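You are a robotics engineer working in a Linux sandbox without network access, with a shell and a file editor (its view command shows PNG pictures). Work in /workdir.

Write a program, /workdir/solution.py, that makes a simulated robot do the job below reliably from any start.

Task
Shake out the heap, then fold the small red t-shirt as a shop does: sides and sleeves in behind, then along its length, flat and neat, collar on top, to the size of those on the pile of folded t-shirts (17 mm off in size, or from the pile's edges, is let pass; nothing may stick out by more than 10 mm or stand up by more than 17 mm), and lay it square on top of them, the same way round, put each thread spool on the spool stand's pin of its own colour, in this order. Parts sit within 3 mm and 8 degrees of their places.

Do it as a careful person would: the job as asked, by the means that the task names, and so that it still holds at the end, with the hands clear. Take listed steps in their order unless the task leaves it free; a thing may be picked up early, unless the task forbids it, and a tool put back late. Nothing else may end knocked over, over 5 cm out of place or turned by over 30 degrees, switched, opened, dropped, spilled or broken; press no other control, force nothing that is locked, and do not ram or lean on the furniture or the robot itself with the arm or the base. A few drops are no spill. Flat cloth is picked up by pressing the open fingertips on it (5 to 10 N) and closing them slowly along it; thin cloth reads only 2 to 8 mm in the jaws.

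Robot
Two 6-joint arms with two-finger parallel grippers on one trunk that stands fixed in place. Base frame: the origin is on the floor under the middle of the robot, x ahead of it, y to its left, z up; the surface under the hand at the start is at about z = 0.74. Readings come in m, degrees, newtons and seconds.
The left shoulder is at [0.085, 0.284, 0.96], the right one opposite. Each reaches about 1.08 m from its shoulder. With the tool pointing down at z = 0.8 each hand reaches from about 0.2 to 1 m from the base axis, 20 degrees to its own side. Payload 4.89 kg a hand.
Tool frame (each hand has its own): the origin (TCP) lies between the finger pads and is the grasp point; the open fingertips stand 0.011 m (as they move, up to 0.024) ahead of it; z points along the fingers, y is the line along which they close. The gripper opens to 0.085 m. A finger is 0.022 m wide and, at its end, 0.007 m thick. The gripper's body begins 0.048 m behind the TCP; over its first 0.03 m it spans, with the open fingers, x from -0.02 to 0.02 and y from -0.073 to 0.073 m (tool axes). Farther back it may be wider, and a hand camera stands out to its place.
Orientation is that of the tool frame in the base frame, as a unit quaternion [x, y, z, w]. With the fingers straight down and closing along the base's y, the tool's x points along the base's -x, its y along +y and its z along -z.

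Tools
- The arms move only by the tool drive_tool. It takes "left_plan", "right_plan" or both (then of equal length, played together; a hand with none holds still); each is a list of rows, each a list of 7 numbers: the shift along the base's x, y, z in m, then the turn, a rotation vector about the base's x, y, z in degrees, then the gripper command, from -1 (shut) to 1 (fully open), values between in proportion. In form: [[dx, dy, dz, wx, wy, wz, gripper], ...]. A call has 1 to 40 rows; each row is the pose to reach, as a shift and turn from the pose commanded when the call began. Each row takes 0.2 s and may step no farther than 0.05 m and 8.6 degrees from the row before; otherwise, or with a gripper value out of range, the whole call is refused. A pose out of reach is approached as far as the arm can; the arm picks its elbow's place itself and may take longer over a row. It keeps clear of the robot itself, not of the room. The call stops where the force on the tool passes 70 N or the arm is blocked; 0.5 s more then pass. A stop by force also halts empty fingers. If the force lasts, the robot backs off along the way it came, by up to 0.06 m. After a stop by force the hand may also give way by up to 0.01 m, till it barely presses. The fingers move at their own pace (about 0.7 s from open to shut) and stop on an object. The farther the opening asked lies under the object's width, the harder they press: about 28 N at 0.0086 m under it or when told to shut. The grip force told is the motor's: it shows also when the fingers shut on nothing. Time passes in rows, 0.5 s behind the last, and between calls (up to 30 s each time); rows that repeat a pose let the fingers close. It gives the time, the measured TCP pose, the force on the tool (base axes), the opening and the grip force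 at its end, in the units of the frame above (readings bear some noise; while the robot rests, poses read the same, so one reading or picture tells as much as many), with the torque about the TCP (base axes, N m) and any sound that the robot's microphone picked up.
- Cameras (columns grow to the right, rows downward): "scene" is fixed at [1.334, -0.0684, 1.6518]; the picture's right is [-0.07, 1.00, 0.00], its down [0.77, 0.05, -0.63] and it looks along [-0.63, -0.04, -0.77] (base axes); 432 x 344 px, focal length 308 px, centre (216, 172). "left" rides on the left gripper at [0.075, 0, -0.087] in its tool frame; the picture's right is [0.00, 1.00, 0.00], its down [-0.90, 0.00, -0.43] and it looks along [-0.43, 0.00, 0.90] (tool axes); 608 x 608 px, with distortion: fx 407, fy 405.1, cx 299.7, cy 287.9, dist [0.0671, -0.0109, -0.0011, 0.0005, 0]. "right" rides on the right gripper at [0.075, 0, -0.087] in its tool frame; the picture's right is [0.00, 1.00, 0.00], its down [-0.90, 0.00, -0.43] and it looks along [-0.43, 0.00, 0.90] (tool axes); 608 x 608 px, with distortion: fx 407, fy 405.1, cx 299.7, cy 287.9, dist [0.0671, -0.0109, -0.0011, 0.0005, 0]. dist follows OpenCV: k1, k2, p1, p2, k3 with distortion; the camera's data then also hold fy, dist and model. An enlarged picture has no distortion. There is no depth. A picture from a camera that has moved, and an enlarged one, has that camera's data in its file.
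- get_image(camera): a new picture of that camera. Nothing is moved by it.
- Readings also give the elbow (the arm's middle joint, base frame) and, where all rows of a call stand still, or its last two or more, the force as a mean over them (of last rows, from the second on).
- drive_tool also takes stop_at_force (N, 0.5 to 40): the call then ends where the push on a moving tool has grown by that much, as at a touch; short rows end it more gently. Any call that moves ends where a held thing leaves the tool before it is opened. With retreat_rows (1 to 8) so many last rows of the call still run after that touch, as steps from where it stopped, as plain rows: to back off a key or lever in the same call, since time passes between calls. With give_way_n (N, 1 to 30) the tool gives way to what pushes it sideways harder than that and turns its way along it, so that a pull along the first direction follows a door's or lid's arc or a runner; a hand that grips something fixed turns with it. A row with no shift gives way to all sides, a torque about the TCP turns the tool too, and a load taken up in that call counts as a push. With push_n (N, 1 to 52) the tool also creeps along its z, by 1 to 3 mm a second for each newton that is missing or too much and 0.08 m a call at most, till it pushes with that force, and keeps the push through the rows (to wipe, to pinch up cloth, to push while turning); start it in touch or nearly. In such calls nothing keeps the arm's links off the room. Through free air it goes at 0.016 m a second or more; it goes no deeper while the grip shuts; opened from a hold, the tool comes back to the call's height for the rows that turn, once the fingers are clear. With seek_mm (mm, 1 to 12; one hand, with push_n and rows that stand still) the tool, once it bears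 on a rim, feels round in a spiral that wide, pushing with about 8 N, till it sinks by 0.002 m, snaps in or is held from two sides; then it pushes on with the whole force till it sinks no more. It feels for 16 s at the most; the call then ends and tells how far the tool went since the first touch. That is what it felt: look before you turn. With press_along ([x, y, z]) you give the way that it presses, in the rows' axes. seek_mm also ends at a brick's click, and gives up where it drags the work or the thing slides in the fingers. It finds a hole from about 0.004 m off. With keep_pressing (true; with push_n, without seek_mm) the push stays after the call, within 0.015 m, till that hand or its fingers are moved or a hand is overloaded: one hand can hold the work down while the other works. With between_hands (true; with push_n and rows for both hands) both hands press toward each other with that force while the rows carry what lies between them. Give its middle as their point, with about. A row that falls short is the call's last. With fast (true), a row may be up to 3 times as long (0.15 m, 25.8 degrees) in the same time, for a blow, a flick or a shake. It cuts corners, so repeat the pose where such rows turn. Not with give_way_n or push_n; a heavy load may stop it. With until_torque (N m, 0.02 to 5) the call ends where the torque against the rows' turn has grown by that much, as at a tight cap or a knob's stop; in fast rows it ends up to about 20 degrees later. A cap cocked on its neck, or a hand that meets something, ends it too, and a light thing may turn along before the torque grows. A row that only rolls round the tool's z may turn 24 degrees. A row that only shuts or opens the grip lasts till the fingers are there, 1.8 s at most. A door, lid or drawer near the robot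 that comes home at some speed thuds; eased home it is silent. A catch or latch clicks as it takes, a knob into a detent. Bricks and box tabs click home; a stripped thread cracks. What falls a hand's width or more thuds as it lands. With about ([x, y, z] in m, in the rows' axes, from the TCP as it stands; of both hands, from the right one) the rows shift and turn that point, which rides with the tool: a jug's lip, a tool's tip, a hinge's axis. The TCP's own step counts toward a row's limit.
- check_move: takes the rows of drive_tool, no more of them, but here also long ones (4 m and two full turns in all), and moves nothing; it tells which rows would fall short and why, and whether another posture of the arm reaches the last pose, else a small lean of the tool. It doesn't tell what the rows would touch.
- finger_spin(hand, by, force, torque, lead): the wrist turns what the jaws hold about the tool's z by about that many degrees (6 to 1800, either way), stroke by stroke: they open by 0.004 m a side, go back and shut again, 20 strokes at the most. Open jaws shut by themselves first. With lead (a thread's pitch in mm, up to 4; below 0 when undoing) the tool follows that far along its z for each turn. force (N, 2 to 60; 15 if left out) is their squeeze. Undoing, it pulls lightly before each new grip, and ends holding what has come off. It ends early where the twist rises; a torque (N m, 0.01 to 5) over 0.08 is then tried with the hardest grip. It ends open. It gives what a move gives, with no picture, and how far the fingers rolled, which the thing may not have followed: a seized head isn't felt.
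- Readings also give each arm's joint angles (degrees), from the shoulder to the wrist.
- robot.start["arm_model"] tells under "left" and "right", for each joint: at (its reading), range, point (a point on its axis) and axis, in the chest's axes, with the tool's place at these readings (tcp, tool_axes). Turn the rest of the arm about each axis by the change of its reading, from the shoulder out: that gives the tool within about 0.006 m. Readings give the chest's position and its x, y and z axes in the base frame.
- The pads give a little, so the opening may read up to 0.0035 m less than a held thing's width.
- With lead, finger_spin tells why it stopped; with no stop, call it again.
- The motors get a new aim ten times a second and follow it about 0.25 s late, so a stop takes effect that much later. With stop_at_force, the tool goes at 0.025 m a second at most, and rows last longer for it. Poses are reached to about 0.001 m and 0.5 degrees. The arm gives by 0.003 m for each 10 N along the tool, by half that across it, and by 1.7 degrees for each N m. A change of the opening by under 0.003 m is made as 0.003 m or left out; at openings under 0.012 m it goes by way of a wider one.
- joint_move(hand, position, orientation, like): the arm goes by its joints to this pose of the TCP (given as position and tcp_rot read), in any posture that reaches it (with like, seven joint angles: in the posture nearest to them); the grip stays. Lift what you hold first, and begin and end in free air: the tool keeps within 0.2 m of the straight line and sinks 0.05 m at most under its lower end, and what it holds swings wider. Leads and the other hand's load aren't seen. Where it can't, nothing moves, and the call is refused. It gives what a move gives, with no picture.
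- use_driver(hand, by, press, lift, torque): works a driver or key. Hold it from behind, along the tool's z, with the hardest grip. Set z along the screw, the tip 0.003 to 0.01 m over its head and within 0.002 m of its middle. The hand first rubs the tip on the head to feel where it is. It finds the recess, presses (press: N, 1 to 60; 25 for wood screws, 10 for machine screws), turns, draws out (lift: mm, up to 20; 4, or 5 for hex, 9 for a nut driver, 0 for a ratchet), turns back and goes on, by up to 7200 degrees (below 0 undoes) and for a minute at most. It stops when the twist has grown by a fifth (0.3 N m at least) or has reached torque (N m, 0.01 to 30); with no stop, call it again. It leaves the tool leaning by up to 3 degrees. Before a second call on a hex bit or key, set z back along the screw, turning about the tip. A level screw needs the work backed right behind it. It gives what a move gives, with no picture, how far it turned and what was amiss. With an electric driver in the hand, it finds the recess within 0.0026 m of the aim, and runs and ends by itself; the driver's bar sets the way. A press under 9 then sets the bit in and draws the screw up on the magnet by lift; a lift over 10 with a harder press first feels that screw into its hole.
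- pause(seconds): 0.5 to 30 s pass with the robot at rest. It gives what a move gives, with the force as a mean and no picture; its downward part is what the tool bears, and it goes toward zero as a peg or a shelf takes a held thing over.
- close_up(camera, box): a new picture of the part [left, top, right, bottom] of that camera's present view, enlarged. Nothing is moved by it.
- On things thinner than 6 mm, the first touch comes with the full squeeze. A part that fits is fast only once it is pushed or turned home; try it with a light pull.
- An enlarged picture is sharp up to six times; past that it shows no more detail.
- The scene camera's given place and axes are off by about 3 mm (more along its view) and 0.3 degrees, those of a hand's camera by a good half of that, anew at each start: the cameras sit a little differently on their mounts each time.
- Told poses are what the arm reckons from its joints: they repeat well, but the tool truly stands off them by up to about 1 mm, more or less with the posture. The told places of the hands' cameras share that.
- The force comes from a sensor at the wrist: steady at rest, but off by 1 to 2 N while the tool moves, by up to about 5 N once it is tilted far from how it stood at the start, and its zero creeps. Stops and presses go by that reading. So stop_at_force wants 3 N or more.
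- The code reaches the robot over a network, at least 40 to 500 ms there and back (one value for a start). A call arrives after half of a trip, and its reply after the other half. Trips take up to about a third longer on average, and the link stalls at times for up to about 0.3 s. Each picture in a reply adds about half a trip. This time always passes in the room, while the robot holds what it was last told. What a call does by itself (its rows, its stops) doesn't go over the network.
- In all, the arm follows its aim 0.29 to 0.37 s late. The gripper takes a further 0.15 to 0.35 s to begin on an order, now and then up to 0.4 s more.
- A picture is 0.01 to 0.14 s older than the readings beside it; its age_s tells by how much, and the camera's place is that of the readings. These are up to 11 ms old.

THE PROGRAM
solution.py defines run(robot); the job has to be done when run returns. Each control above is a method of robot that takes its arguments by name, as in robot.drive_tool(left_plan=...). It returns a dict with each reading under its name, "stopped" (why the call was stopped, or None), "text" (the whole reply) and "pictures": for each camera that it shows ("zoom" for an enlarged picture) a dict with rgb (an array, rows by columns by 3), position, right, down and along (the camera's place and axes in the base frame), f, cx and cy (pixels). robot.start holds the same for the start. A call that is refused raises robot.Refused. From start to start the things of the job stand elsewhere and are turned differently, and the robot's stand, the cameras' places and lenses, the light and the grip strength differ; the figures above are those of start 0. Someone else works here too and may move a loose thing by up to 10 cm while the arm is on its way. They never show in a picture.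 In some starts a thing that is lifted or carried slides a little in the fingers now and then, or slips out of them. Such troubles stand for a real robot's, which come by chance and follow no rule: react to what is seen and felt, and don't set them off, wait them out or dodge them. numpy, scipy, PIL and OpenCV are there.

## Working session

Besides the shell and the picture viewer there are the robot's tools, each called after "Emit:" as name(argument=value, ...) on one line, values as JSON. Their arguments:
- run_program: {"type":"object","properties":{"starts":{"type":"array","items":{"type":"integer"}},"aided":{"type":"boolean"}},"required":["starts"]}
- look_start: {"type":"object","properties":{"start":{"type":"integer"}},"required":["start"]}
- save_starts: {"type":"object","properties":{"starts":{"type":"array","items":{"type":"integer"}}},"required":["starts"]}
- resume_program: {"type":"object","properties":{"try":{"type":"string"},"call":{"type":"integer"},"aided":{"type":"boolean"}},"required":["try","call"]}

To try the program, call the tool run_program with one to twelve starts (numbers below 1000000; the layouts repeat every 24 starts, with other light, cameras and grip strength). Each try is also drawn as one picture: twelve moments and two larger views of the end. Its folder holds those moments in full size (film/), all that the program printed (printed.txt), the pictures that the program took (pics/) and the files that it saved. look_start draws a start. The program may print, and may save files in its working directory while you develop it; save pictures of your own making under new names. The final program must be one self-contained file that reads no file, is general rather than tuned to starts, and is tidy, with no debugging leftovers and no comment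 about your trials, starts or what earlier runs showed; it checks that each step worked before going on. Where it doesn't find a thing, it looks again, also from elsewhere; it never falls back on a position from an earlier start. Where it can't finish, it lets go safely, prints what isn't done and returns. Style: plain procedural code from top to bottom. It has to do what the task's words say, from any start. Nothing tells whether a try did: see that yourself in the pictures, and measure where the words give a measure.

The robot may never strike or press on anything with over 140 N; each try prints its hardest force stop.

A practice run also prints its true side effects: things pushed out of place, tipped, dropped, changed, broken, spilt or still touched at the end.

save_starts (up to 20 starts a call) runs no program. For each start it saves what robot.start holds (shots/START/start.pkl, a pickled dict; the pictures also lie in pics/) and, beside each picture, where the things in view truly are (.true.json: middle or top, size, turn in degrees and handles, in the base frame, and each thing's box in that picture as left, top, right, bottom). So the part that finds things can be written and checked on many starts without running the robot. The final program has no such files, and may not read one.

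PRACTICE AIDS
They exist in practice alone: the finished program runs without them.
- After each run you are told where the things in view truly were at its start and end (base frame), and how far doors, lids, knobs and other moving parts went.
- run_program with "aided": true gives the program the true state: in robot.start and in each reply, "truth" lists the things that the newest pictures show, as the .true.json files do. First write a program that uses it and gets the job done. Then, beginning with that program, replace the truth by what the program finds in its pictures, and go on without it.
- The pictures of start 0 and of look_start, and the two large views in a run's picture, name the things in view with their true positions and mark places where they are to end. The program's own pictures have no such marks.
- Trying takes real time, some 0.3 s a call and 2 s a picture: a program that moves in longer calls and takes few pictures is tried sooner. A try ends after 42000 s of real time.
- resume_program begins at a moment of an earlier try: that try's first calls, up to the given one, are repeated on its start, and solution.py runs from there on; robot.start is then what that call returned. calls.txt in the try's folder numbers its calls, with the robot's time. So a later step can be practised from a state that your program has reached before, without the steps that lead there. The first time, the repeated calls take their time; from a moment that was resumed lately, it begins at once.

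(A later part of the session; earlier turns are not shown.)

```bash
cd /workdir && wc -l dev/p*.py && cat dev/p0.py dev/p1.py
```

```text
  274 dev/p0.py
  189 dev/p1.py
  530 dev/p2.py
  127 dev/p3.py
  219 dev/p4.py
   27 dev/p5.py
 1366 total
"""Shake out, fold and stack the red t-shirt, then put the thread spools on their pins."""
import cv2
import numpy as np
from scipy.optimize import linear_sum_assignment
from scipy.spatial.transform import Rotation

HANDS = ("left", "right")
SIDE = {"left": 1, "right": -1}
TABLE = 0.74
PILE = 0.782  # height of the top of the folded shirts
OPEN = 0.085
CAMERA = np.array([0.075, 0.0, -0.087])  # place of a hand's camera in the tool frame

robot = None
aim = {}  # hand -> commanded pose: x, y, z, yaw, lean along x, lean along y, opening
base = {}  # hand -> foot of the arm
camera_shift = {}  # hand -> measured correction of its camera's place, in the tool frame
reading = {}  # the newest reply


class Stuck(Exception):
    """A step could not be done."""


class Spoiled(Stuck):
    """The shirt did not come to lie as it should."""


# ---------------------------------------------------------------- poses and reach

def unit(v):
    v = np.asarray(v, float)
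    return v / max(np.linalg.norm(v), 1e-9)


def along(degrees):
    return np.array([np.cos(np.radians(degrees)), np.sin(np.radians(degrees))])


def bearing(v):
    return float(np.degrees(np.arctan2(v[1], v[0])))


def wrap(degrees, period=360):
    return (degrees + period / 2) % period - period / 2


def pose(xy, z, yaw=0.0, lean=(0.0, 0.0), width=OPEN):
    """Fingers down, turned by yaw, their tips swung by lean (degrees towards x and y)."""
    return np.array([xy[0], xy[1], z, yaw, lean[0], lean[1], width], float)


def moved(p, dx=0.0, dy=0.0, dz=0.0, width=None):
    p = p + np.array([dx, dy, dz, 0, 0, 0, 0])
    if width is not None:
        p[6] = width
    return p


def rotation(p):
    lean = Rotation.from_rotvec([p[5], -p[4], 0], degrees=True)
    return lean * Rotation.from_euler("z", p[3], degrees=True) * Rotation.from_quat([0, 1, 0, 0])


def fingers(p):
    return rotation(p).apply([0, 0, 1])


def tip_length(width):
    """How far the fingertips stand ahead of the TCP at this opening."""
    return 0.024 - 0.05715 + np.sqrt(0.05715 ** 2 - (width / 2 - 0.0055) ** 2)


def tips_at(xy, z, yaw=0.0, lean=(0.0, 0.0), width=0.0):
    """The pose with the lowest edge of the fingertips at height z over xy."""
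    p = pose(xy, z + 0.011 * np.sin(np.radians(np.hypot(*lean))), yaw, lean, width)
    p[:3] -= fingers(p) * tip_length(width)
    return p


def measured(hand):
    """The pose that the hand reports, with its yaw counted on from the commanded one."""
    turn = Rotation.from_quat(reading[hand + "_tcp_rot"])
    z = turn.apply([0, 0, 1])
    lean = unit(z[:2]) * np.degrees(np.arccos(np.clip(-z[2], -1, 1)))
    place = reading[hand + "_position"]
    p = pose(place, place[2], 0, lean, reading[hand + "_width"])
    upright = Rotation.from_rotvec([-lean[1], lean[0], 0], degrees=True) * turn
    before = aim[hand][3] if hand in aim else 0.0
    p[3] = before + wrap(bearing(-upright.apply([1, 0, 0])) - before)
    return p


def reachable(hand, p):
    """Whether the arm (elbow up, 0.425 and 0.392 m long) takes this pose with some room to spare."""
    z = fingers(p)
    wrist = p[:3] - 0.242 * z - base[hand]
    radius = np.hypot(*wrist[:2])
    if radius < 0.22:
        return False
    heading = bearing(wrist) + SIDE[hand] * np.degrees(np.arcsin(0.134 / radius))
    across = np.append(along(heading + 90), 0)
    forearm_end = wrist - 0.1 * unit(np.cross(z, across)) + SIDE[hand] * 0.134 * across
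    return 0.175 < np.linalg.norm(forearm_end) < 0.8 and abs(p[3] - heading) < 168


# ---------------------------------------------------------------- moving

def note(reply):
    reading.clear()
    reading.update(reply)
    return reply


def force(hand):
    return np.array(reading[hand + "_contact_force"], float)


def line(start, end, step=0.045, rows=1):
    """Rows from one pose to another; step is in metres a row."""
    turn = abs(end[3] - start[3]) + np.linalg.norm(end[4:6] - start[4:6])
    rows = max(rows, int(np.ceil(np.linalg.norm(end[:3] - start[:3]) / step)), int(np.ceil(turn / 8.2)))
    return [start + (end - start) * k / rows for k in range(1, rows + 1)]


def route(hand, poses, step=0.045):
    rows = []
    for p in poses:
        rows += line(rows[-1] if rows else aim[hand], p, step)
    return rows


def play(tracks, **options):
    """Play rows (hand -> list of poses) together. Tells whether they ran to their end."""
    count = max(len(rows) for rows in tracks.values())
    for first in range(0, count, 40):
        plans = {}
        for hand, rows in tracks.items():
            rows = (list(rows) + [rows[-1]] * count)[first:min(first + 40, count)]
            back = rotation(aim[hand]).inv()
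            plans[hand + "_plan"] = [
                [float(v) for v in (*(p[:3] - aim[hand][:3]), *(rotation(p) * back).as_rotvec(degrees=True),
                                    np.clip(2 * p[6] / OPEN - 1, -1, 1))] for p in rows]
            aim[hand] = rows[-1].copy()
        note(robot.drive_tool(**plans, **options))
        whole = not reading["stopped"]
        for hand in tracks:
            now = measured(hand)
            now[:3] -= 0.00045 * force(hand) * (np.linalg.norm(force(hand)) > 3)
            off = np.linalg.norm(now[:3] - aim[hand][:3])
            askew = np.degrees((rotation(now) * rotation(aim[hand]).inv()).magnitude())
            if off > 0.012 or askew > 4:
                whole = False
            if not whole or "push_n" in options or (off > 0.002 and np.linalg.norm(force(hand)) < 3):
                aim[hand][:3] = now[:3]
            if askew > 1 and not whole:
                aim[hand][3:6] = now[3:6]
        if not whole:
            return False
    return True


def move(goals, step=0.045, rows=1, **options):
    """Move the hands (hand -> pose) in straight lines, arriving together."""
    rows = max(len(line(aim[hand], p, step, rows)) for hand, p in goals.items())
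    return play({hand: line(aim[hand], p, step, rows) for hand, p in goals.items()}, **options)


# ---------------------------------------------------------------- seeing

def project(pic, points):
    """Pixels at which a picture shows these points."""
    d = np.asarray(points, float) - pic["position"]
    depth = np.maximum(d @ pic["along"], 1e-3)
    x, y = np.clip(d @ pic["right"] / depth, -1.5, 1.5), np.clip(d @ pic["down"] / depth, -1.5, 1.5)
    if pic.get("dist") is not None:
        k1, k2, p1, p2, k3 = pic["dist"]
        r2 = x * x + y * y
        k = 1 + r2 * (k1 + r2 * (k2 + r2 * k3))
        x, y = x * k + 2 * p1 * x * y + p2 * (r2 + 2 * x * x), y * k + p1 * (r2 + 2 * y * y) + 2 * p2 * x * y
    return np.stack([pic["cx"] + pic["f"] * x, pic["cy"] + pic.get("fy", pic["f"]) * y], -1)


def top_view(pic, centre, half, z=TABLE, res=0.001, hand=True):
    """The picture laid on the level plane at z. Rows run along x, columns along y."""
    origin = np.asarray(centre[:2], float) - half
    steps = [np.arange(int(2 * h / res)) * res for h in np.broadcast_to(half, 2)]
    xy = np.stack(np.meshgrid(*steps, indexing="ij"), -1) + origin
    uv = project(pic, np.dstack([xy, np.full(xy.shape[:2], z)])).astype(np.float32)
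    rows, columns = pic["rgb"].shape[:2]
    seen = (uv[..., 0] > 1) & (uv[..., 0] < columns - 2) & (uv[..., 1] > 1) & (uv[..., 1] < rows - 2)
    if hand:  # the open fingers hide the lower corners
        x, y = (uv[..., 0] - pic["cx"]) / pic["f"], (uv[..., 1] - pic["cy"]) / pic["f"]
        seen &= (y < 0.14) | ((np.abs(x) < 0.325 + 0.42 * np.maximum(y - 0.27, 0)) & (y < 0.68))
    rgb = cv2.remap(pic["rgb"], uv[..., 0], uv[..., 1], cv2.INTER_LINEAR)
    return {"rgb": rgb, "seen": seen, "xy": xy, "origin": origin, "res": res, "pic": pic}


def tints(rgb):
    """Redness, yellowness and brightness, the first two free of shading."""
    c = cv2.GaussianBlur(rgb.astype(np.float32), (0, 0), 0.8) + 6
    return np.log(c[..., 0] / c[..., 1]), np.log(c[..., 1] / c[..., 2]), c.max(-1)


def table_mask(view):
    red, yellow, bright = tints(view["rgb"])
    return (red > -0.3) & (red < 0.16) & (yellow > 0.02) & (yellow < 0.4) & (bright > 55) & view["seen"]


def red_mask(view):
    red, yellow, bright = tints(view["rgb"])
    return (red > 0.28) & (yellow < 0.2 + 0.3 * red) & (bright > 45) & view["seen"]


def yellow_mask(view):
    red, yellow, bright = tints(view["rgb"])
    return (yellow > 0.48) & (red > 0.02) & (red < 0.1 + 0.4 * yellow) & (bright > 60) & view["seen"]


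def disc(radius):
    return cv2.getStructuringElement(cv2.MORPH_ELLIPSE, (2 * int(radius) + 1,) * 2)


def largest(mask, view, neck=0.004):
    """The largest patch of a mask with its holes filled; bridges thinner than twice neck are cut."""
    mask = cv2.morphologyEx(mask.astype(np.uint8), cv2.MORPH_OPEN, disc(neck / view["res"]))
    contours = cv2.findContours(mask, cv2.RETR_EXTERNAL, cv2.CHAIN_APPROX_NONE)[0]
    patch = np.zeros_like(mask)
    if contours:
        cv2.drawContours(patch, [max(contours, key=cv2.contourArea)], 0, 1, -1)
    return patch > 0


def outline(mask, view):
    contour = max(cv2.findContours(mask.astype(np.uint8), cv2.RETR_EXTERNAL, cv2.CHAIN_APPROX_NONE)[0], key=len)
    return contour[:, 0, ::-1] * view["res"] + view["origin"]


def area(mask, view):
    return mask.sum() * view["res"] ** 2


def picture(camera):
    pic = dict(robot.get_image(camera=camera)["pictures"][camera])
    if camera in camera_shift:
        pic["position"] = pic["position"] + rotation(aim[camera]).apply(camera_shift[camera])
    return pic


def viewing(hand, xy, height, yaw=0.0):
    """A pose whose camera sees xy from that height, as nearly from above as the arm can."""
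    outward = unit(np.asarray(xy[:2]) - base[hand][:2])
    for slant in sorted(range(-40, 60, 2), key=abs):
        p = pose(xy, TABLE + height, yaw, slant * outward - 12.5 * along(yaw))
        p[:2] -= outward * height * np.tan(np.radians(slant))
        p[:3] -= rotation(p).apply(CAMERA)
        if reachable(hand, p):
            return p
    raise Stuck("a place on the table is out of the cameras' reach")


def look(hand, xy, height, yaw=0.0):
    move({hand: viewing(hand, xy, height, yaw)})
    return picture(hand)


def calibrate(hand, xy, height, locate):
    """Correct a camera's place: seen from two opposite turns of the wrist, its error changes sign."""
    pics = [look(hand, xy, height, SIDE[hand] * yaw) for yaw in (90, -90)]
    places = [locate(pic) for pic in pics]
    if places[0] is not None and places[1] is not None and np.linalg.norm(places[0] - places[1]) < 0.02:
        shift = rotation(aim[hand]).inv().apply([*(places[0] - places[1]) / 2, 0])
        camera_shift[hand] = camera_shift.get(hand, 0) + shift
    return pics


# ---------------------------------------------------------------- the table and what is on it

def find_table():
    """Outline of the table top, and rough places of the heap and the pile, from the scene camera."""
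    view = top_view(picture("scene"), (0.75, 0.0), np.array([0.65, 1.1]), TABLE, 0.004, hand=False)
    top = largest(table_mask(view), view, 0.012)
    if area(top, view) < 0.2:
        return None
    rows, columns = (np.flatnonzero(top.sum(axis) > share * top.sum(axis).max()) for axis, share in ((1, 0.3), (0, 0.25)))
    low, high = view["xy"][rows[0], columns[0]], view["xy"][rows[-1], columns[-1]]
    on_table = np.all((view["xy"] > low) & (view["xy"] < high), -1)
    heap = largest(red_mask(view) & on_table, view, 0.016)
    pile = largest(yellow_mask(view) & on_table, view, 0.03)
    if area(heap, view) < 0.004 or area(pile, view) < 0.015:
        return None
    eye = view["pic"]["position"]
    lowered = lambda xy, height: xy + (eye[:2] - xy) * height / (eye[2] - TABLE)
    return {"low": low, "high": high, "heap": lowered(view["xy"][heap].mean(0), 0.04),
            "pile": lowered(view["xy"][pile].mean(0), 0.04)}


def straight(points):
    """Middle and direction of the line that most of the points lie on."""
    vx, vy, x, y = cv2.fitLine(points.astype(np.float32), cv2.DIST_L1, 0, 1e-4, 1e-4).ravel()
    return np.array([x, y], float), np.array([vx, vy], float)


def left_of(u):
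    return np.array([-u[1], u[0]])


def block(edge, u):
    """The box round the outline of a folded shirt whose long sides run roughly along u."""
    for _ in range(3):
        a, b = edge @ u, edge @ left_of(u)
        flank = np.abs(a - (a.max() + a.min()) / 2) < 0.33 * np.ptp(a)
        ways = [straight(edge[flank & (side * (b - b[flank].mean()) > 0)])[1] for side in (1, -1)]
        u = unit(sum(way * np.sign(way @ u) for way in ways))
    axes = np.array([u, left_of(u)])
    low, high = (edge @ axes.T).min(0), (edge @ axes.T).max(0)
    return {"centre": (low + high) / 2 @ axes, "u": u, "v": left_of(u), "length": high[0] - low[0], "width": high[1] - low[1]}


def see_pile(pic, centre):
    """The box round the pile's top shirt, with u pointing to its collar, or None."""
    view = top_view(pic, centre, 0.24, PILE - 0.007)
    mask = largest(yellow_mask(view), view, 0.006)
    if area(mask, view) < 0.02:
        return None
    edge = outline(mask, view)
    _, size, turn = cv2.minAreaRect(edge.astype(np.float32))
    pile = block(edge, along(turn + 90 * (size[1] > size[0])))
    middle = edge[np.abs((edge - pile["centre"]) @ pile["v"]) < 0.01]
    if ((middle.max(0) + middle.min(0)) / 2 - pile["centre"]) @ pile["u"] > 0:  # the neck's notch shortens its end
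        pile["u"], pile["v"] = -pile["u"], -pile["v"]
    return pile


def see_lane(pic, centre):
    """The table's near edge (x) and the free lane between the things to the right and left (y), or None."""
    view = top_view(pic, centre, np.array([0.3, 0.45]), TABLE, 0.002)
    ground = largest(table_mask(view), view, 0.004)
    if area(ground, view) < 0.08:
        return None
    x, y = view["xy"][..., 0], view["xy"][..., 1]
    near = np.median([x[column, 0].min() for column in ground.T if column.sum() > 100]) - 0.008
    things = ~table_mask(view) & view["seen"] & (x > near + 0.025) & (x < near + 0.42)
    things = y[cv2.morphologyEx(things.astype(np.uint8), cv2.MORPH_OPEN, disc(2)) > 0]
    bounds = np.sort([centre[1] - 0.35, centre[1] + 0.35, *things[np.abs(things - centre[1]) < 0.35]])
    widest = np.diff(bounds).argmax()
    return near, bounds[widest], bounds[widest + 1] - 0.008


def survey():
    """Find the table, the heap, the pile and the free lane beside it, where the shirt is to be folded."""
    room = find_table()
    if room is None:
        move({hand: pose((0.4, 0.5 * SIDE[hand]), 1.15) for hand in HANDS})
        room = find_table()
    if room is None:
        raise Stuck("the table with the heap and the pile is not to be seen")
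    centre = np.array([room["low"][0] + 0.16, room["pile"][1] + 0.37])
    room["rest"] = {"left": pose((0.45, max(centre[1] + 0.42, 0.25)), 1.05), "right": pose((0.45, min(room["pile"][1], -0.35)), 1.1)}
    move({"left": room["rest"]["left"]})
    lane = see_lane(look("right", centre, 0.56), centre) or see_lane(look("right", centre + [0.05, 0], 0.5), centre)
    if lane is None or lane[2] - lane[1] < 0.36:
        raise Stuck("there is no free place on the table to fold the shirt")
    room["near"], room["right"], room["left"] = lane
    room["collar"] = np.array([max(room["near"] + (0.037 if room["near"] < 0.5 else 0.027), 0.345), min((lane[1] + lane[2]) / 2, lane[2] - 0.25)])
    calibrate("right", room["pile"], 0.46, lambda pic: (see_pile(pic, room["pile"]) or {}).get("centre"))
    look_at_pile(room)
    return room


def look_at_pile(room):
    for height in (0.44, 0.52, 0.56):
        pile = see_pile(look("right", room["pile"], height), room["pile"])
        if pile:
            settled = np.linalg.norm(pile["centre"] - room["pile"]) < 0.04
            room["pile"], room["stack"] = pile["centre"], pile
            if settled:
                return
    raise Stuck("the pile of folded shirts is not to be seen")


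def see_shirt(pic, centre, room, z):
    """The red shirt's patch and outline on the level plane at z, or None."""
    view = top_view(pic, centre, 0.36, z)
    x, y = view["xy"][..., 0], view["xy"][..., 1]
    on_table = (x > room["near"] - 0.002) & (x < room["near"] + 0.69) & (y > room["low"][1] - 0.02)
    red = red_mask(view)
    mask = largest(red & on_table, view, 0.002)
    if area(mask, view) < 0.008:
        return None
    view.update(mask=mask, edge=outline(mask, view), points=view["xy"][mask], area=area(mask, view))
    view["whole"] = not (cv2.dilate(mask.astype(np.uint8), disc(4)).astype(bool) & ~view["seen"]).any()
    view["print"] = see_print(view, largest(mask & ~red, view, 0.002))
    return view


def see_print(view, patch):
    """The way from the print to the hem (its yellow band lies nearest to that), or None if it doesn't show."""
    band = patch & yellow_mask(view)
    if area(patch, view) < 0.003 or area(band, view) < 0.001:
        return None
    points = view["xy"][patch]
    across = np.linalg.eigh(np.cov(points.T))[1][:, 0]
    return across * np.sign(across @ (view["xy"][band].mean(0) - points.mean(0)))


def look_at_shirt(room, centre, height=0.56, z=TABLE + 0.003):
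    """The shirt from above; where it isn't seen whole, from a better place."""
    shirt, centre = None, np.asarray(centre, float)
    for elsewhere in (room["collar"] + [0.25, 0], room["heap"], room["pile"], centre):
        move({"left": room["rest"]["left"], "right": viewing("right", centre, height)})
        seen = see_shirt(picture("right"), centre, room, z)
        if seen and (seen["whole"] or shirt):
            return seen
        shirt = seen or shirt
        centre = (seen["edge"].min(0) + seen["edge"].max(0)) / 2 - [0.03, 0] if seen else elsewhere
        height = 0.56
    if shirt is None:
        raise Stuck("the red shirt is not to be seen")
    return shirt


def corner(shirt, way):
    return shirt["edge"][(shirt["edge"] @ way).argmax()]


def far_tips(shirt):
    """Two tips that lie far apart, the left one first. Of rivals for the other, the one farther ahead is taken."""
    hull = cv2.convexHull(shirt["edge"].astype(np.float32))[:, 0].astype(float)
    gaps = np.linalg.norm(hull[:, None] - hull[None], axis=-1)
    left = max(np.unravel_index(gaps.argmax(), gaps.shape), key=lambda k: hull[k, 1])
    return [hull[left], hull[(gaps[left] + 0.5 * hull[:, 0]).argmax()]]


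def inside(shirt, tip, depth=0.014):
    """The point to grip a tip by."""
    near = shirt["points"][np.linalg.norm(shirt["points"] - tip, axis=1) < 0.04]
    return tip + depth * unit(near.mean(0) - tip)


def measure(shirt):
    """Axes (u towards the hem, v to the left) and landmarks of a shirt that lies with its collar nearest."""
    edge, u = shirt["edge"], np.array([1.0, 0.0])
    for _ in range(3):
        a, b = edge @ u, edge @ left_of(u)
        body = (a > a.max() - 0.45 * np.ptp(a)) & (a < a.max() - 0.12 * np.ptp(a))
        sides = {hand: straight(edge[body & (SIDE[hand] * (b - b[body].mean()) > 0)]) for hand in HANDS}
        u = unit(sum(way * np.sign(way @ u) for _, way in sides.values()))
    v, a = left_of(u), edge @ u
    middle = (sides["left"][0] + sides["right"][0]) / 2
    upper = edge[a < a.min() + 0.5 * np.ptp(a)]
    hem = {hand: edge[(edge @ (u + SIDE[hand] * v)).argmax()] for hand in HANDS}
    end = edge[(a > a.max() - 0.05) & (edge @ v < hem["left"] @ v - 0.02) & (edge @ v > hem["right"] @ v + 0.02)]
    across = straight(end)[1] if len(end) > 40 else v
    return {"u": u, "v": v, "across": across * np.sign(across @ v), "collar": middle + u * (a.min() - middle @ u),
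            "length": np.ptp(a), "width": (sides["left"][0] - sides["right"][0]) @ v, "hem": hem,
            "cuff": {hand: upper[(upper @ (SIDE[hand] * v - 0.2 * u)).argmax()] for hand in HANDS}}


def side_point(shirt, shape, side, distance):
    """The point of the left (1) or right (-1) edge at this distance from the collar."""
    edge = shirt["edge"][np.abs((shirt["edge"] - shape["collar"]) @ shape["u"] - distance) < 0.004]
    return edge[(side * edge @ shape["v"]).argmax()]
```

```bash
cd /workdir && sed -n 1,330p dev/p2.py
```

```text
# ---------------------------------------------------------------- handling cloth

def reaching(hand, xy, z, yaw, width):
    """Tips at xy, z with this yaw or near it, leaning about the closing line as far as the reach takes."""
    for turn in sorted(range(-90, 91, 10), key=abs):
        for lean in sorted(range(-32, 51, 2), key=abs):
            p = tips_at(xy, z, yaw + turn, -lean * along(yaw + turn), width)
            if reachable(hand, p) and reachable(hand, moved(p, dz=0.05)):
                return p
    raise Spoiled("the shirt lies out of the %s hand's reach" % hand)


def in_reach(hand, xy, z, yaw, lean=(0.0, 0.0), width=0.0):
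    """Tips at xy, z, swung outward or inward as far as the reach takes."""
    outward = unit(np.asarray(xy) - base[hand][:2])
    for extra in sorted(range(-50, 90), key=abs):
        p = tips_at(xy, z, yaw, np.asarray(lean) + extra * outward, width)
        if reachable(hand, p):
            return p
    return tips_at(xy, z, yaw, lean, width)


def tips(hand):
    return aim[hand][:3] + fingers(aim[hand]) * tip_length(aim[hand][6])


def together(paths, longest=0.048, **options):
    """Play paths (hand -> equally many poses) so that the hands pass their poses at the same time."""
    tracks = {hand: [] for hand in paths}
    for poses in zip(*paths.values()):
        starts = [tracks[hand][-1] if tracks[hand] else aim[hand] for hand in paths]
        rows = max(len(line(a, b, longest)) for a, b in zip(starts, poses))
        for hand, a, b in zip(paths, starts, poses):
            tracks[hand] += line(a, b, longest, rows)
    return play(tracks, **options)


def expect(condition, complaint):
    if not condition:
        raise Spoiled(complaint)


def has_cloth(hand):
    return 0.001 < reading[hand + "_width"] < 0.02


def pinch(spots, middle, rise=0.08):
    """Press the open fingertips on the cloth (hand -> pose) and shut them. A miss is tried nearer its middle."""
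    move({hand: moved(p, dz=rise) for hand, p in spots.items()})
    for _ in range(3):
        play({hand: route(hand, [moved(p, dz=0.03), moved(p, dz=0.012)]) + [moved(p, dz=0.004), p] for hand, p in spots.items()})
        tracks = {}
        for hand, p in spots.items():
            shut = moved(p, width=0.0)
            shut[:3] -= fingers(p) * (tip_length(0.0) - tip_length(p[6]) + 0.001)
            tracks[hand] = line(aim[hand], shut, rows=2)
        play(tracks)
        log("held", {h: (reading[h + "_width"], reading[h + "_contact_force"][2]) for h in spots})
        spots = {hand: moved(p, *0.005 * unit(middle - p[:2]), -0.0007) for hand, p in spots.items() if not has_cloth(hand)}
        if not spots:
            return
    raise Spoiled("the fingers did not get hold of the shirt")


def carry(paths, longest=0.048, **options):
    """Move the hands that hold the shirt, and see that they still do."""
    together(paths, longest, **options)
    expect(all(has_cloth(hand) for hand in paths), "the shirt slipped out of the fingers")


def let_go(hands):
    together({hand: [aim[hand], moved(aim[hand], width=0.03), moved(aim[hand], dz=0.1, width=0.03)] for hand in hands})


def set_down(room):
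    """Lay down in the lane what the hands still hold in the air, and open them."""
    x, y = room["collar"]
    holding = [hand for hand in HANDS if has_cloth(hand) and tips(hand)[2] > TABLE + 0.1]
    empty = [hand for hand in HANDS if hand not in holding]
    if empty:
        let_go(empty)
        move({hand: room["rest"][hand] for hand in empty})
    if holding:
        aside = {hand: y + SIDE[hand] * 0.1 * (len(holding) - 1) for hand in holding}
        together({hand: [in_reach(hand, xy, TABLE + height, aim[hand][3]) for xy, height in
                         ((tips(hand)[:2], 0.5), ((x + 0.3, aside[hand]), 0.4), ((x + 0.05, aside[hand]), 0.02))] for hand in holding})
        let_go(holding)


def wipe_off(way, reach=0.03):
    """Open both hands a little and draw them off along way, over the edge that they held."""
    paths = {}
    for hand in HANDS:
        p, off, z = aim[hand], tips(hand)[:2] + reach * np.asarray(way), tips(hand)[2]
        paths[hand] = [moved(p, width=0.016), in_reach(hand, off, z - 0.002, p[3], p[4:6] * 0.8, 0.016),
                       in_reach(hand, off, z + 0.06, p[3], p[4:6] * 0.6, 0.016)]
    together(paths)


def abreast(y, stations):
    """Paths of both hands side by side, closing along x. A station is x, height, gap and lean."""
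    return {hand: [in_reach(hand, (x, y + SIDE[hand] * gap / 2), TABLE + height, -90 * SIDE[hand], (lean, 0))
                   for x, height, gap, lean in stations] for hand in HANDS}


def turning(hand, grip, start, end, height, t, lean):
    """The pose at share t of a fold that carries the cloth from start over to end."""
    slack = 1 - 0.13 * np.sin(np.pi * t) ** 0.5 * (1 + 0.4 * np.sin(2 * np.pi * t) ** 2)
    xy = (start + end) / 2 + (start - end) / 2 * np.cos(np.pi * t) * slack
    z = TABLE + 0.003 + np.linalg.norm(end - start) / 2 * np.sin(np.pi * t) * slack + height * t
    return in_reach(hand, xy, z, grip[3], grip[4:6] * (1 - t) + lean)


# ---------------------------------------------------------------- shaking the shirt out

def drag_out(room, shirt):
    """Draw the shirt into the lane by one of its tips, so that both hands reach it."""
    tip = inside(shirt, far_tips(shirt)[0])
    yaw = bearing(tip - base["right"][:2])
    pinch({"right": reaching("right", tip, TABLE + 0.002, yaw, 0.035)}, shirt["points"].mean(0), 0.14)
    goal = np.array([min(room["near"] + 0.40, 0.85), room["collar"][1] + 0.10])
    halfway = (tip[0] - 0.02, min(tip[1] + 0.18, goal[1]))
    carry({"right": [moved(aim["right"], dz=0.015), in_reach("right", halfway, TABLE + 0.02, yaw), in_reach("right", goal, TABLE + 0.01, yaw)]})
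    let_go(["right"])
    return look_at_shirt(room, goal + [0.04, -0.11], 0.40)


def on_pile(room, points, margin):
    pile = room["stack"]
    offset = points - pile["centre"]
    return (np.abs(offset @ pile["u"]) < pile["length"] / 2 + margin) & (np.abs(offset @ pile["v"]) < pile["width"] / 2 + margin)


def take_off_pile(room):
    """Lift the shirt off the pile by its collar end, so that it falls open, and lay it in the lane."""
    pile, (x, y) = room["stack"], room["collar"]
    points = look_at_shirt(room, pile["centre"], 0.44, PILE + 0.012)["points"]
    spot = points[np.linalg.norm(points - pile["centre"] - 0.075 * pile["u"], axis=1).argmin()]
    yaw = wrap(bearing(pile["u"]), 180)
    pinch({"right": reaching("right", spot, PILE + V.get("off", 0.008), yaw, 0.03)}, pile["centre"])
    over = min(x + 0.3, 0.8)
    stations = [(spot - 0.08 * pile["u"], 0.2), (pile["centre"], 0.5), ((over, y), 0.5)]
    carry({"right": [in_reach("right", xy, TABLE + height, yaw) for xy, height in stations]})
    peek(count("hang"), (over, y, 1.0), 0.35)
    carry({"right": [in_reach("right", xy, TABLE + height, yaw) for xy, height in (((x + 0.4, y), 0.38), ((x + 0.02, y), 0.015))]})
    let_go(["right"])
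    return look_at_shirt(room, (x + 0.18, y))


def take_up(shirt, spots, z, width):
    """Pinch the shirt at two spots (by hand), closing across the line between them. Tells their distance."""
    v = spots["left"] - spots["right"]
    pinch({hand: reaching(hand, spots[hand], z, bearing(-SIDE[hand] * v), width) for hand in HANDS}, shirt["points"].mean(0), 0.14)
    return np.linalg.norm(v)


def stretch(x, y, height, widest):
    """Draw the hands apart till the cloth between them is taut. Tells their distance."""
    together(abreast(y, [(x, height, widest, 0)]), 0.01, stop_at_force=3.5)
    return tips("left")[1] - tips("right")[1] - 0.012


def shake_out(room, shirt, corners, height):
    """Lift the shirt by two corners, shake it at this height and lay it down with the held edge nearest."""
    x, y = room["collar"]
    spots = {hand: inside(shirt, tip) for hand, tip in zip(HANDS, sorted(corners, key=lambda tip: -tip[1]))}
    keep(count("shake"), shirt, list(spots.values()))
    gap = min(take_up(shirt, spots, TABLE + 0.002, 0.035), 0.44)
    over = min(x + 0.3, 0.8)
    carry({hand: [moved(aim[hand], dz=0.04)] + path for hand, path in abreast(y, [(over, height, gap, 0)]).items()})
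    gap = stretch(over, y, height, 0.47)
    log("stretched", gap)
    beats = [(0.04, 0.04), (-0.04, -0.02)] * 2 + [(0.0, 0.0)]
    carry(abreast(y, [(over + dx, height + dz, gap, 0) for dx, dz in beats]), 0.14, fast=True)
    narrow = min(gap, 2 * (room["left"] - y) - 0.07, 2 * (y - room["right"]) - 0.02)
    carry(abreast(y, [(min(x + height, 0.95), height - 0.04, gap, 0), (x + 0.31, 0.285, gap, 0)] +
                  [(x + 0.26 - 0.23 * t, 0.26 - 0.25 * t, gap if t < 0.6 else narrow, 0) for t in np.linspace(0, 1, 6)]))
    let_go(HANDS)
    return look_at_shirt(room, (x + height / 2, y), height + 0.13)


def lay_flat(room, shirt, corners):
    """Lift the shirt by the corners of its hem (by hand) and draw it down flat, the collar nearest."""
    x, y = room["collar"]
    v = unit(corners["left"] - corners["right"])
    inward = left_of(v) * np.sign(left_of(v) @ (shirt["points"].mean(0) - corners["left"]))
    spots = {hand: corners[hand] - 0.022 * SIDE[hand] * v + 0.01 * inward for hand in HANDS}
    keep(count("hem"), shirt, list(spots.values()))
    log("hem width", np.linalg.norm(corners["left"] - corners["right"]), "area", shirt["area"], "print", shirt["print"])
    gap = min(take_up(shirt, spots, TABLE + 0.001, 0.03) + 0.003, 0.3)
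    carry(abreast(y, [(x + 0.2, 0.2, gap, 0), (x + 0.05, 0.43, gap, 0)]))
    start, height = (room["near"] - 0.06, 0.27) if room["near"] > 0.37 else (0.24, 0.385)  # past the table's edge if it can
    carry(abreast(y, [(start, 0.43, gap, 0), (start, height, gap, 0)]))
    end = x + 0.407
    carry(abreast(y, [(start + (end - start) * min(1, 1.1 * t - 0.1 * t ** 4), 0.012 + (height - 0.012) * (1 - t) * (1 + 0.35 * t), gap, -30 * t)
                      for t in np.linspace(0, 1, 7)[1:]]), 0.14, fast=True)
    wipe_off((1, 0))
    return look_at_shirt(room, (x + 0.18, y))


def sleeve_spans(shape):
    return [SIDE[hand] * (shape["cuff"][hand] - shape["collar"]) @ shape["v"] for hand in HANDS]


def lies_flat(shirt):
    """Whether the shirt lies spread out on its face, the collar nearest."""
    if shirt["area"] < 0.128 or shirt["print"] is not None:
        return False
    shape = measure(shirt)
    log("flat?", np.round([shirt["area"], shape["length"], shape["width"], bearing(shape["u"]), bearing(shape["across"]) - 90, *sleeve_spans(shape)], 3))
    return (abs(shape["length"] - 0.44) < 0.025 and abs(shape["width"] - 0.323) < 0.016 and shape["u"][0] > 0.97
            and abs(shape["across"] @ shape["u"]) < 0.15 and min(sleeve_spans(shape)) > 0.17)


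def ends_of(shirt, way):
    """The corners of the edge that lies this way, the left one first."""
    return [corner(shirt, way + side * left_of(way)) for side in (1, -1)]


def find_hem(shirt, slack):
    """The way to the hem, if the outline has a square end as wide as the shirt's body; else None."""
    hem = None
    for degrees in range(0, 360, 15):
        left, right = ends_of(shirt, along(degrees))
        way, edge = left_of(unit(right - left)), shirt["edge"] - (left + right) / 2
        edge = edge[edge @ way > -0.13]
        misfit = np.percentile(np.abs(np.maximum(edge @ way, np.abs(edge @ left_of(way)) - 0.16)), 90)
        if misfit < slack and shirt["area"] > 0.08 and (shirt["print"] is None or shirt["print"] @ way > 0.7):
            hem, slack = way, misfit
    return hem


def loose_corners(shirt, turn):
    """Two corners to shake the shirt by: by turns those that hung lowest, or the lowest and one that was held."""
    lowest = corner(shirt, [1, 0])
    pairs = [[corner(shirt, [1, 0.7]), corner(shirt, [1, -0.7])], [lowest, corner(shirt, [-0.5, 1])], [lowest, corner(shirt, [-0.5, -1])]]
    pair = pairs[turn % 3]
    if np.linalg.norm(pair[0] - pair[1]) < 0.19:
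        pair[1] = shirt["edge"][np.linalg.norm(shirt["edge"] - pair[0], axis=1).argmax()]
    return pair


def open_up(room, shirt, done):
    """One step from however the shirt lies towards lying flat. Tells how it then lies, and what was done."""
    if on_pile(room, shirt["points"], -0.02).mean() > 0.2:
        return take_off_pile(room), "hung"
    last, face_up = done[-1], shirt["print"] is not None
    hem = find_hem(shirt, 0.019 if done[-3:] != ["hung"] * 3 else 0.029)
    by_hem = hem is not None and last != "laid" and (-hem[0] if face_up else hem[0]) > -0.35
    if by_hem:
        corners = ends_of(shirt, hem)[::-1 if face_up else 1]
    elif last == "laid" and not face_up:  # by the sleeves, so that the hem falls free
        corners = [corner(shirt, [-0.35, side]) for side in (1, -1)]
    elif hem is not None:  # by one side, to turn it round
        corners = ends_of(shirt, left_of(hem))
    else:
        corners = far_tips(shirt) if last == "dragged" else loose_corners(shirt, len(done))
    beside = shirt["points"][:, 1].mean() < room["right"] + 0.05 or on_pile(room, np.array(corners), 0.02).any()
    if last == "heaped" or (beside and last != "dragged"):
        return drag_out(room, shirt), "dragged"
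    if by_hem:
        return lay_flat(room, shirt, dict(zip(HANDS, corners))), "laid"
    return shake_out(room, shirt, corners, 0.35 if last == "dragged" else 0.45), "hung"


def spread(room, shirt):
    """Shake the shirt out till it lies flat on its face."""
    done = ["heaped" if shirt["area"] < 0.07 else "laid"]
    for _ in range(V.get("steps", 40)):
        try:
            shirt, step = open_up(room, shirt, done)
        except Spoiled:
            log("SPOILED in spread", __import__("sys").exc_info()[1])
            set_down(room)
            shirt, step = look_at_shirt(room, room["collar"] + [0.2, 0]), "heaped"
        done.append(step)
        if lies_flat(shirt):
            log("STEPS", done)
            keep(count("flat"), shirt)
            return shirt
    log("STEPS", done)
    keep(count("notflat"), shirt)
    raise Stuck("the shirt could not be spread out")


def free_sleeves(room, shirt):
    """Lift the shoulders till the sleeves hang free, and lay them down again."""
    shape = measure(shirt)
    u, v, edge = shape["u"], shape["v"], shirt["edge"] - shape["collar"]
    spots = {}
    for hand in HANDS:
        shoulder = edge[np.abs(edge @ v - 0.16 * SIDE[hand]) < 0.004]
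        spots[hand] = shape["collar"] + shoulder[(shoulder @ u).argmin()] + 0.009 * u
    grips = {hand: reaching(hand, spots[hand], TABLE + 0.001, bearing(u) - 90 * SIDE[hand], 0.03) for hand in HANDS}
    pinch(grips, shirt["points"].mean(0), 0.1)
    taut = np.clip(room["near"] + 0.002 - shape["collar"][0], -0.008, 0.002)  # the collar stays on the table
    up = [(0.04, 0.06, 0), (0.12, 0.15, 0), (0.21, 0.2, 0), (0.19, 0.17, 0)]
    down = [(0.15, 0.135, 0), (0.11, 0.095, 4), (0.07, 0.06, 18), (0.03, 0.03, 32), (taut, 0.012, 36)]
    carry({hand: [in_reach(hand, spots[hand] + ahead * u + 0.003 * SIDE[hand] * v, TABLE + height, grips[hand][3], lean * u)
                  for ahead, height, lean in up + down] for hand in HANDS})
    wipe_off(-u)
    return look_at_shirt(room, shape["collar"] + 0.18 * u)


# ---------------------------------------------------------------- folding

def fold_side(room, shirt, own, width):
    """Fold one side in, the own hand at the hem and the other at the sleeve."""
    side, other = SIDE[own], HANDS[own == "left"]
    shape = measure(shirt)
    u, v, across = shape["u"], shape["v"], shape["across"]
    log("shape", own, np.round([shape["length"], shape["width"], bearing(u), bearing(across) - 90, shirt["area"]], 4), "collar", np.round(shape["collar"] - room["collar"], 3), "cuff", {h: np.round([(c - shape["collar"]) @ u, (c - shape["collar"]) @ v], 3).tolist() for h, c in shape["cuff"].items()})
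    crease = shape["collar"] + (width / 2 - 0.001) * v
    if own == "right":
        crease, u = straight(np.array([side_point(shirt, shape, 1, a) for a in np.linspace(0.05, shape["length"] - 0.05, 30)]))
        u = u * np.sign(u[0])
        v = left_of(u)
        crease = crease - (width + 0.006) * v
    across = along(bearing(v) + np.clip(bearing(across) - bearing(v), -7, 7))
    starts = {other: shape["cuff"][own] + 0.005 * u - side * 0.014 * v, own: shape["hem"][own] - 0.018 * u - side * 0.008 * v}
    ends = {hand: p - 2 * ((p - crease) @ v) / (across @ v) * across for hand, p in starts.items()}
    ends[own] = ends[own] - 0.004 * u - side * (0.004 if own == "left" else 0.016) * v  # narrower at the hem, which is to lie hidden
    ends[other] = ends[other] - 0.008 * u
    keep("7spots%d" % side, shirt, [*starts.values(), *ends.values()])
    grips = {hand: reaching(hand, p, TABLE + 0.001, bearing(u), 0.028) for hand, p in starts.items()}
    height = {other: 0.013 if own == "left" else 0.02, own: 0.013}
    at = lambda hand, t, lean: turning(hand, grips[hand], starts[hand], ends[hand], height[hand], t, side * lean * v)
    middle = shirt["points"].mean(0)
```

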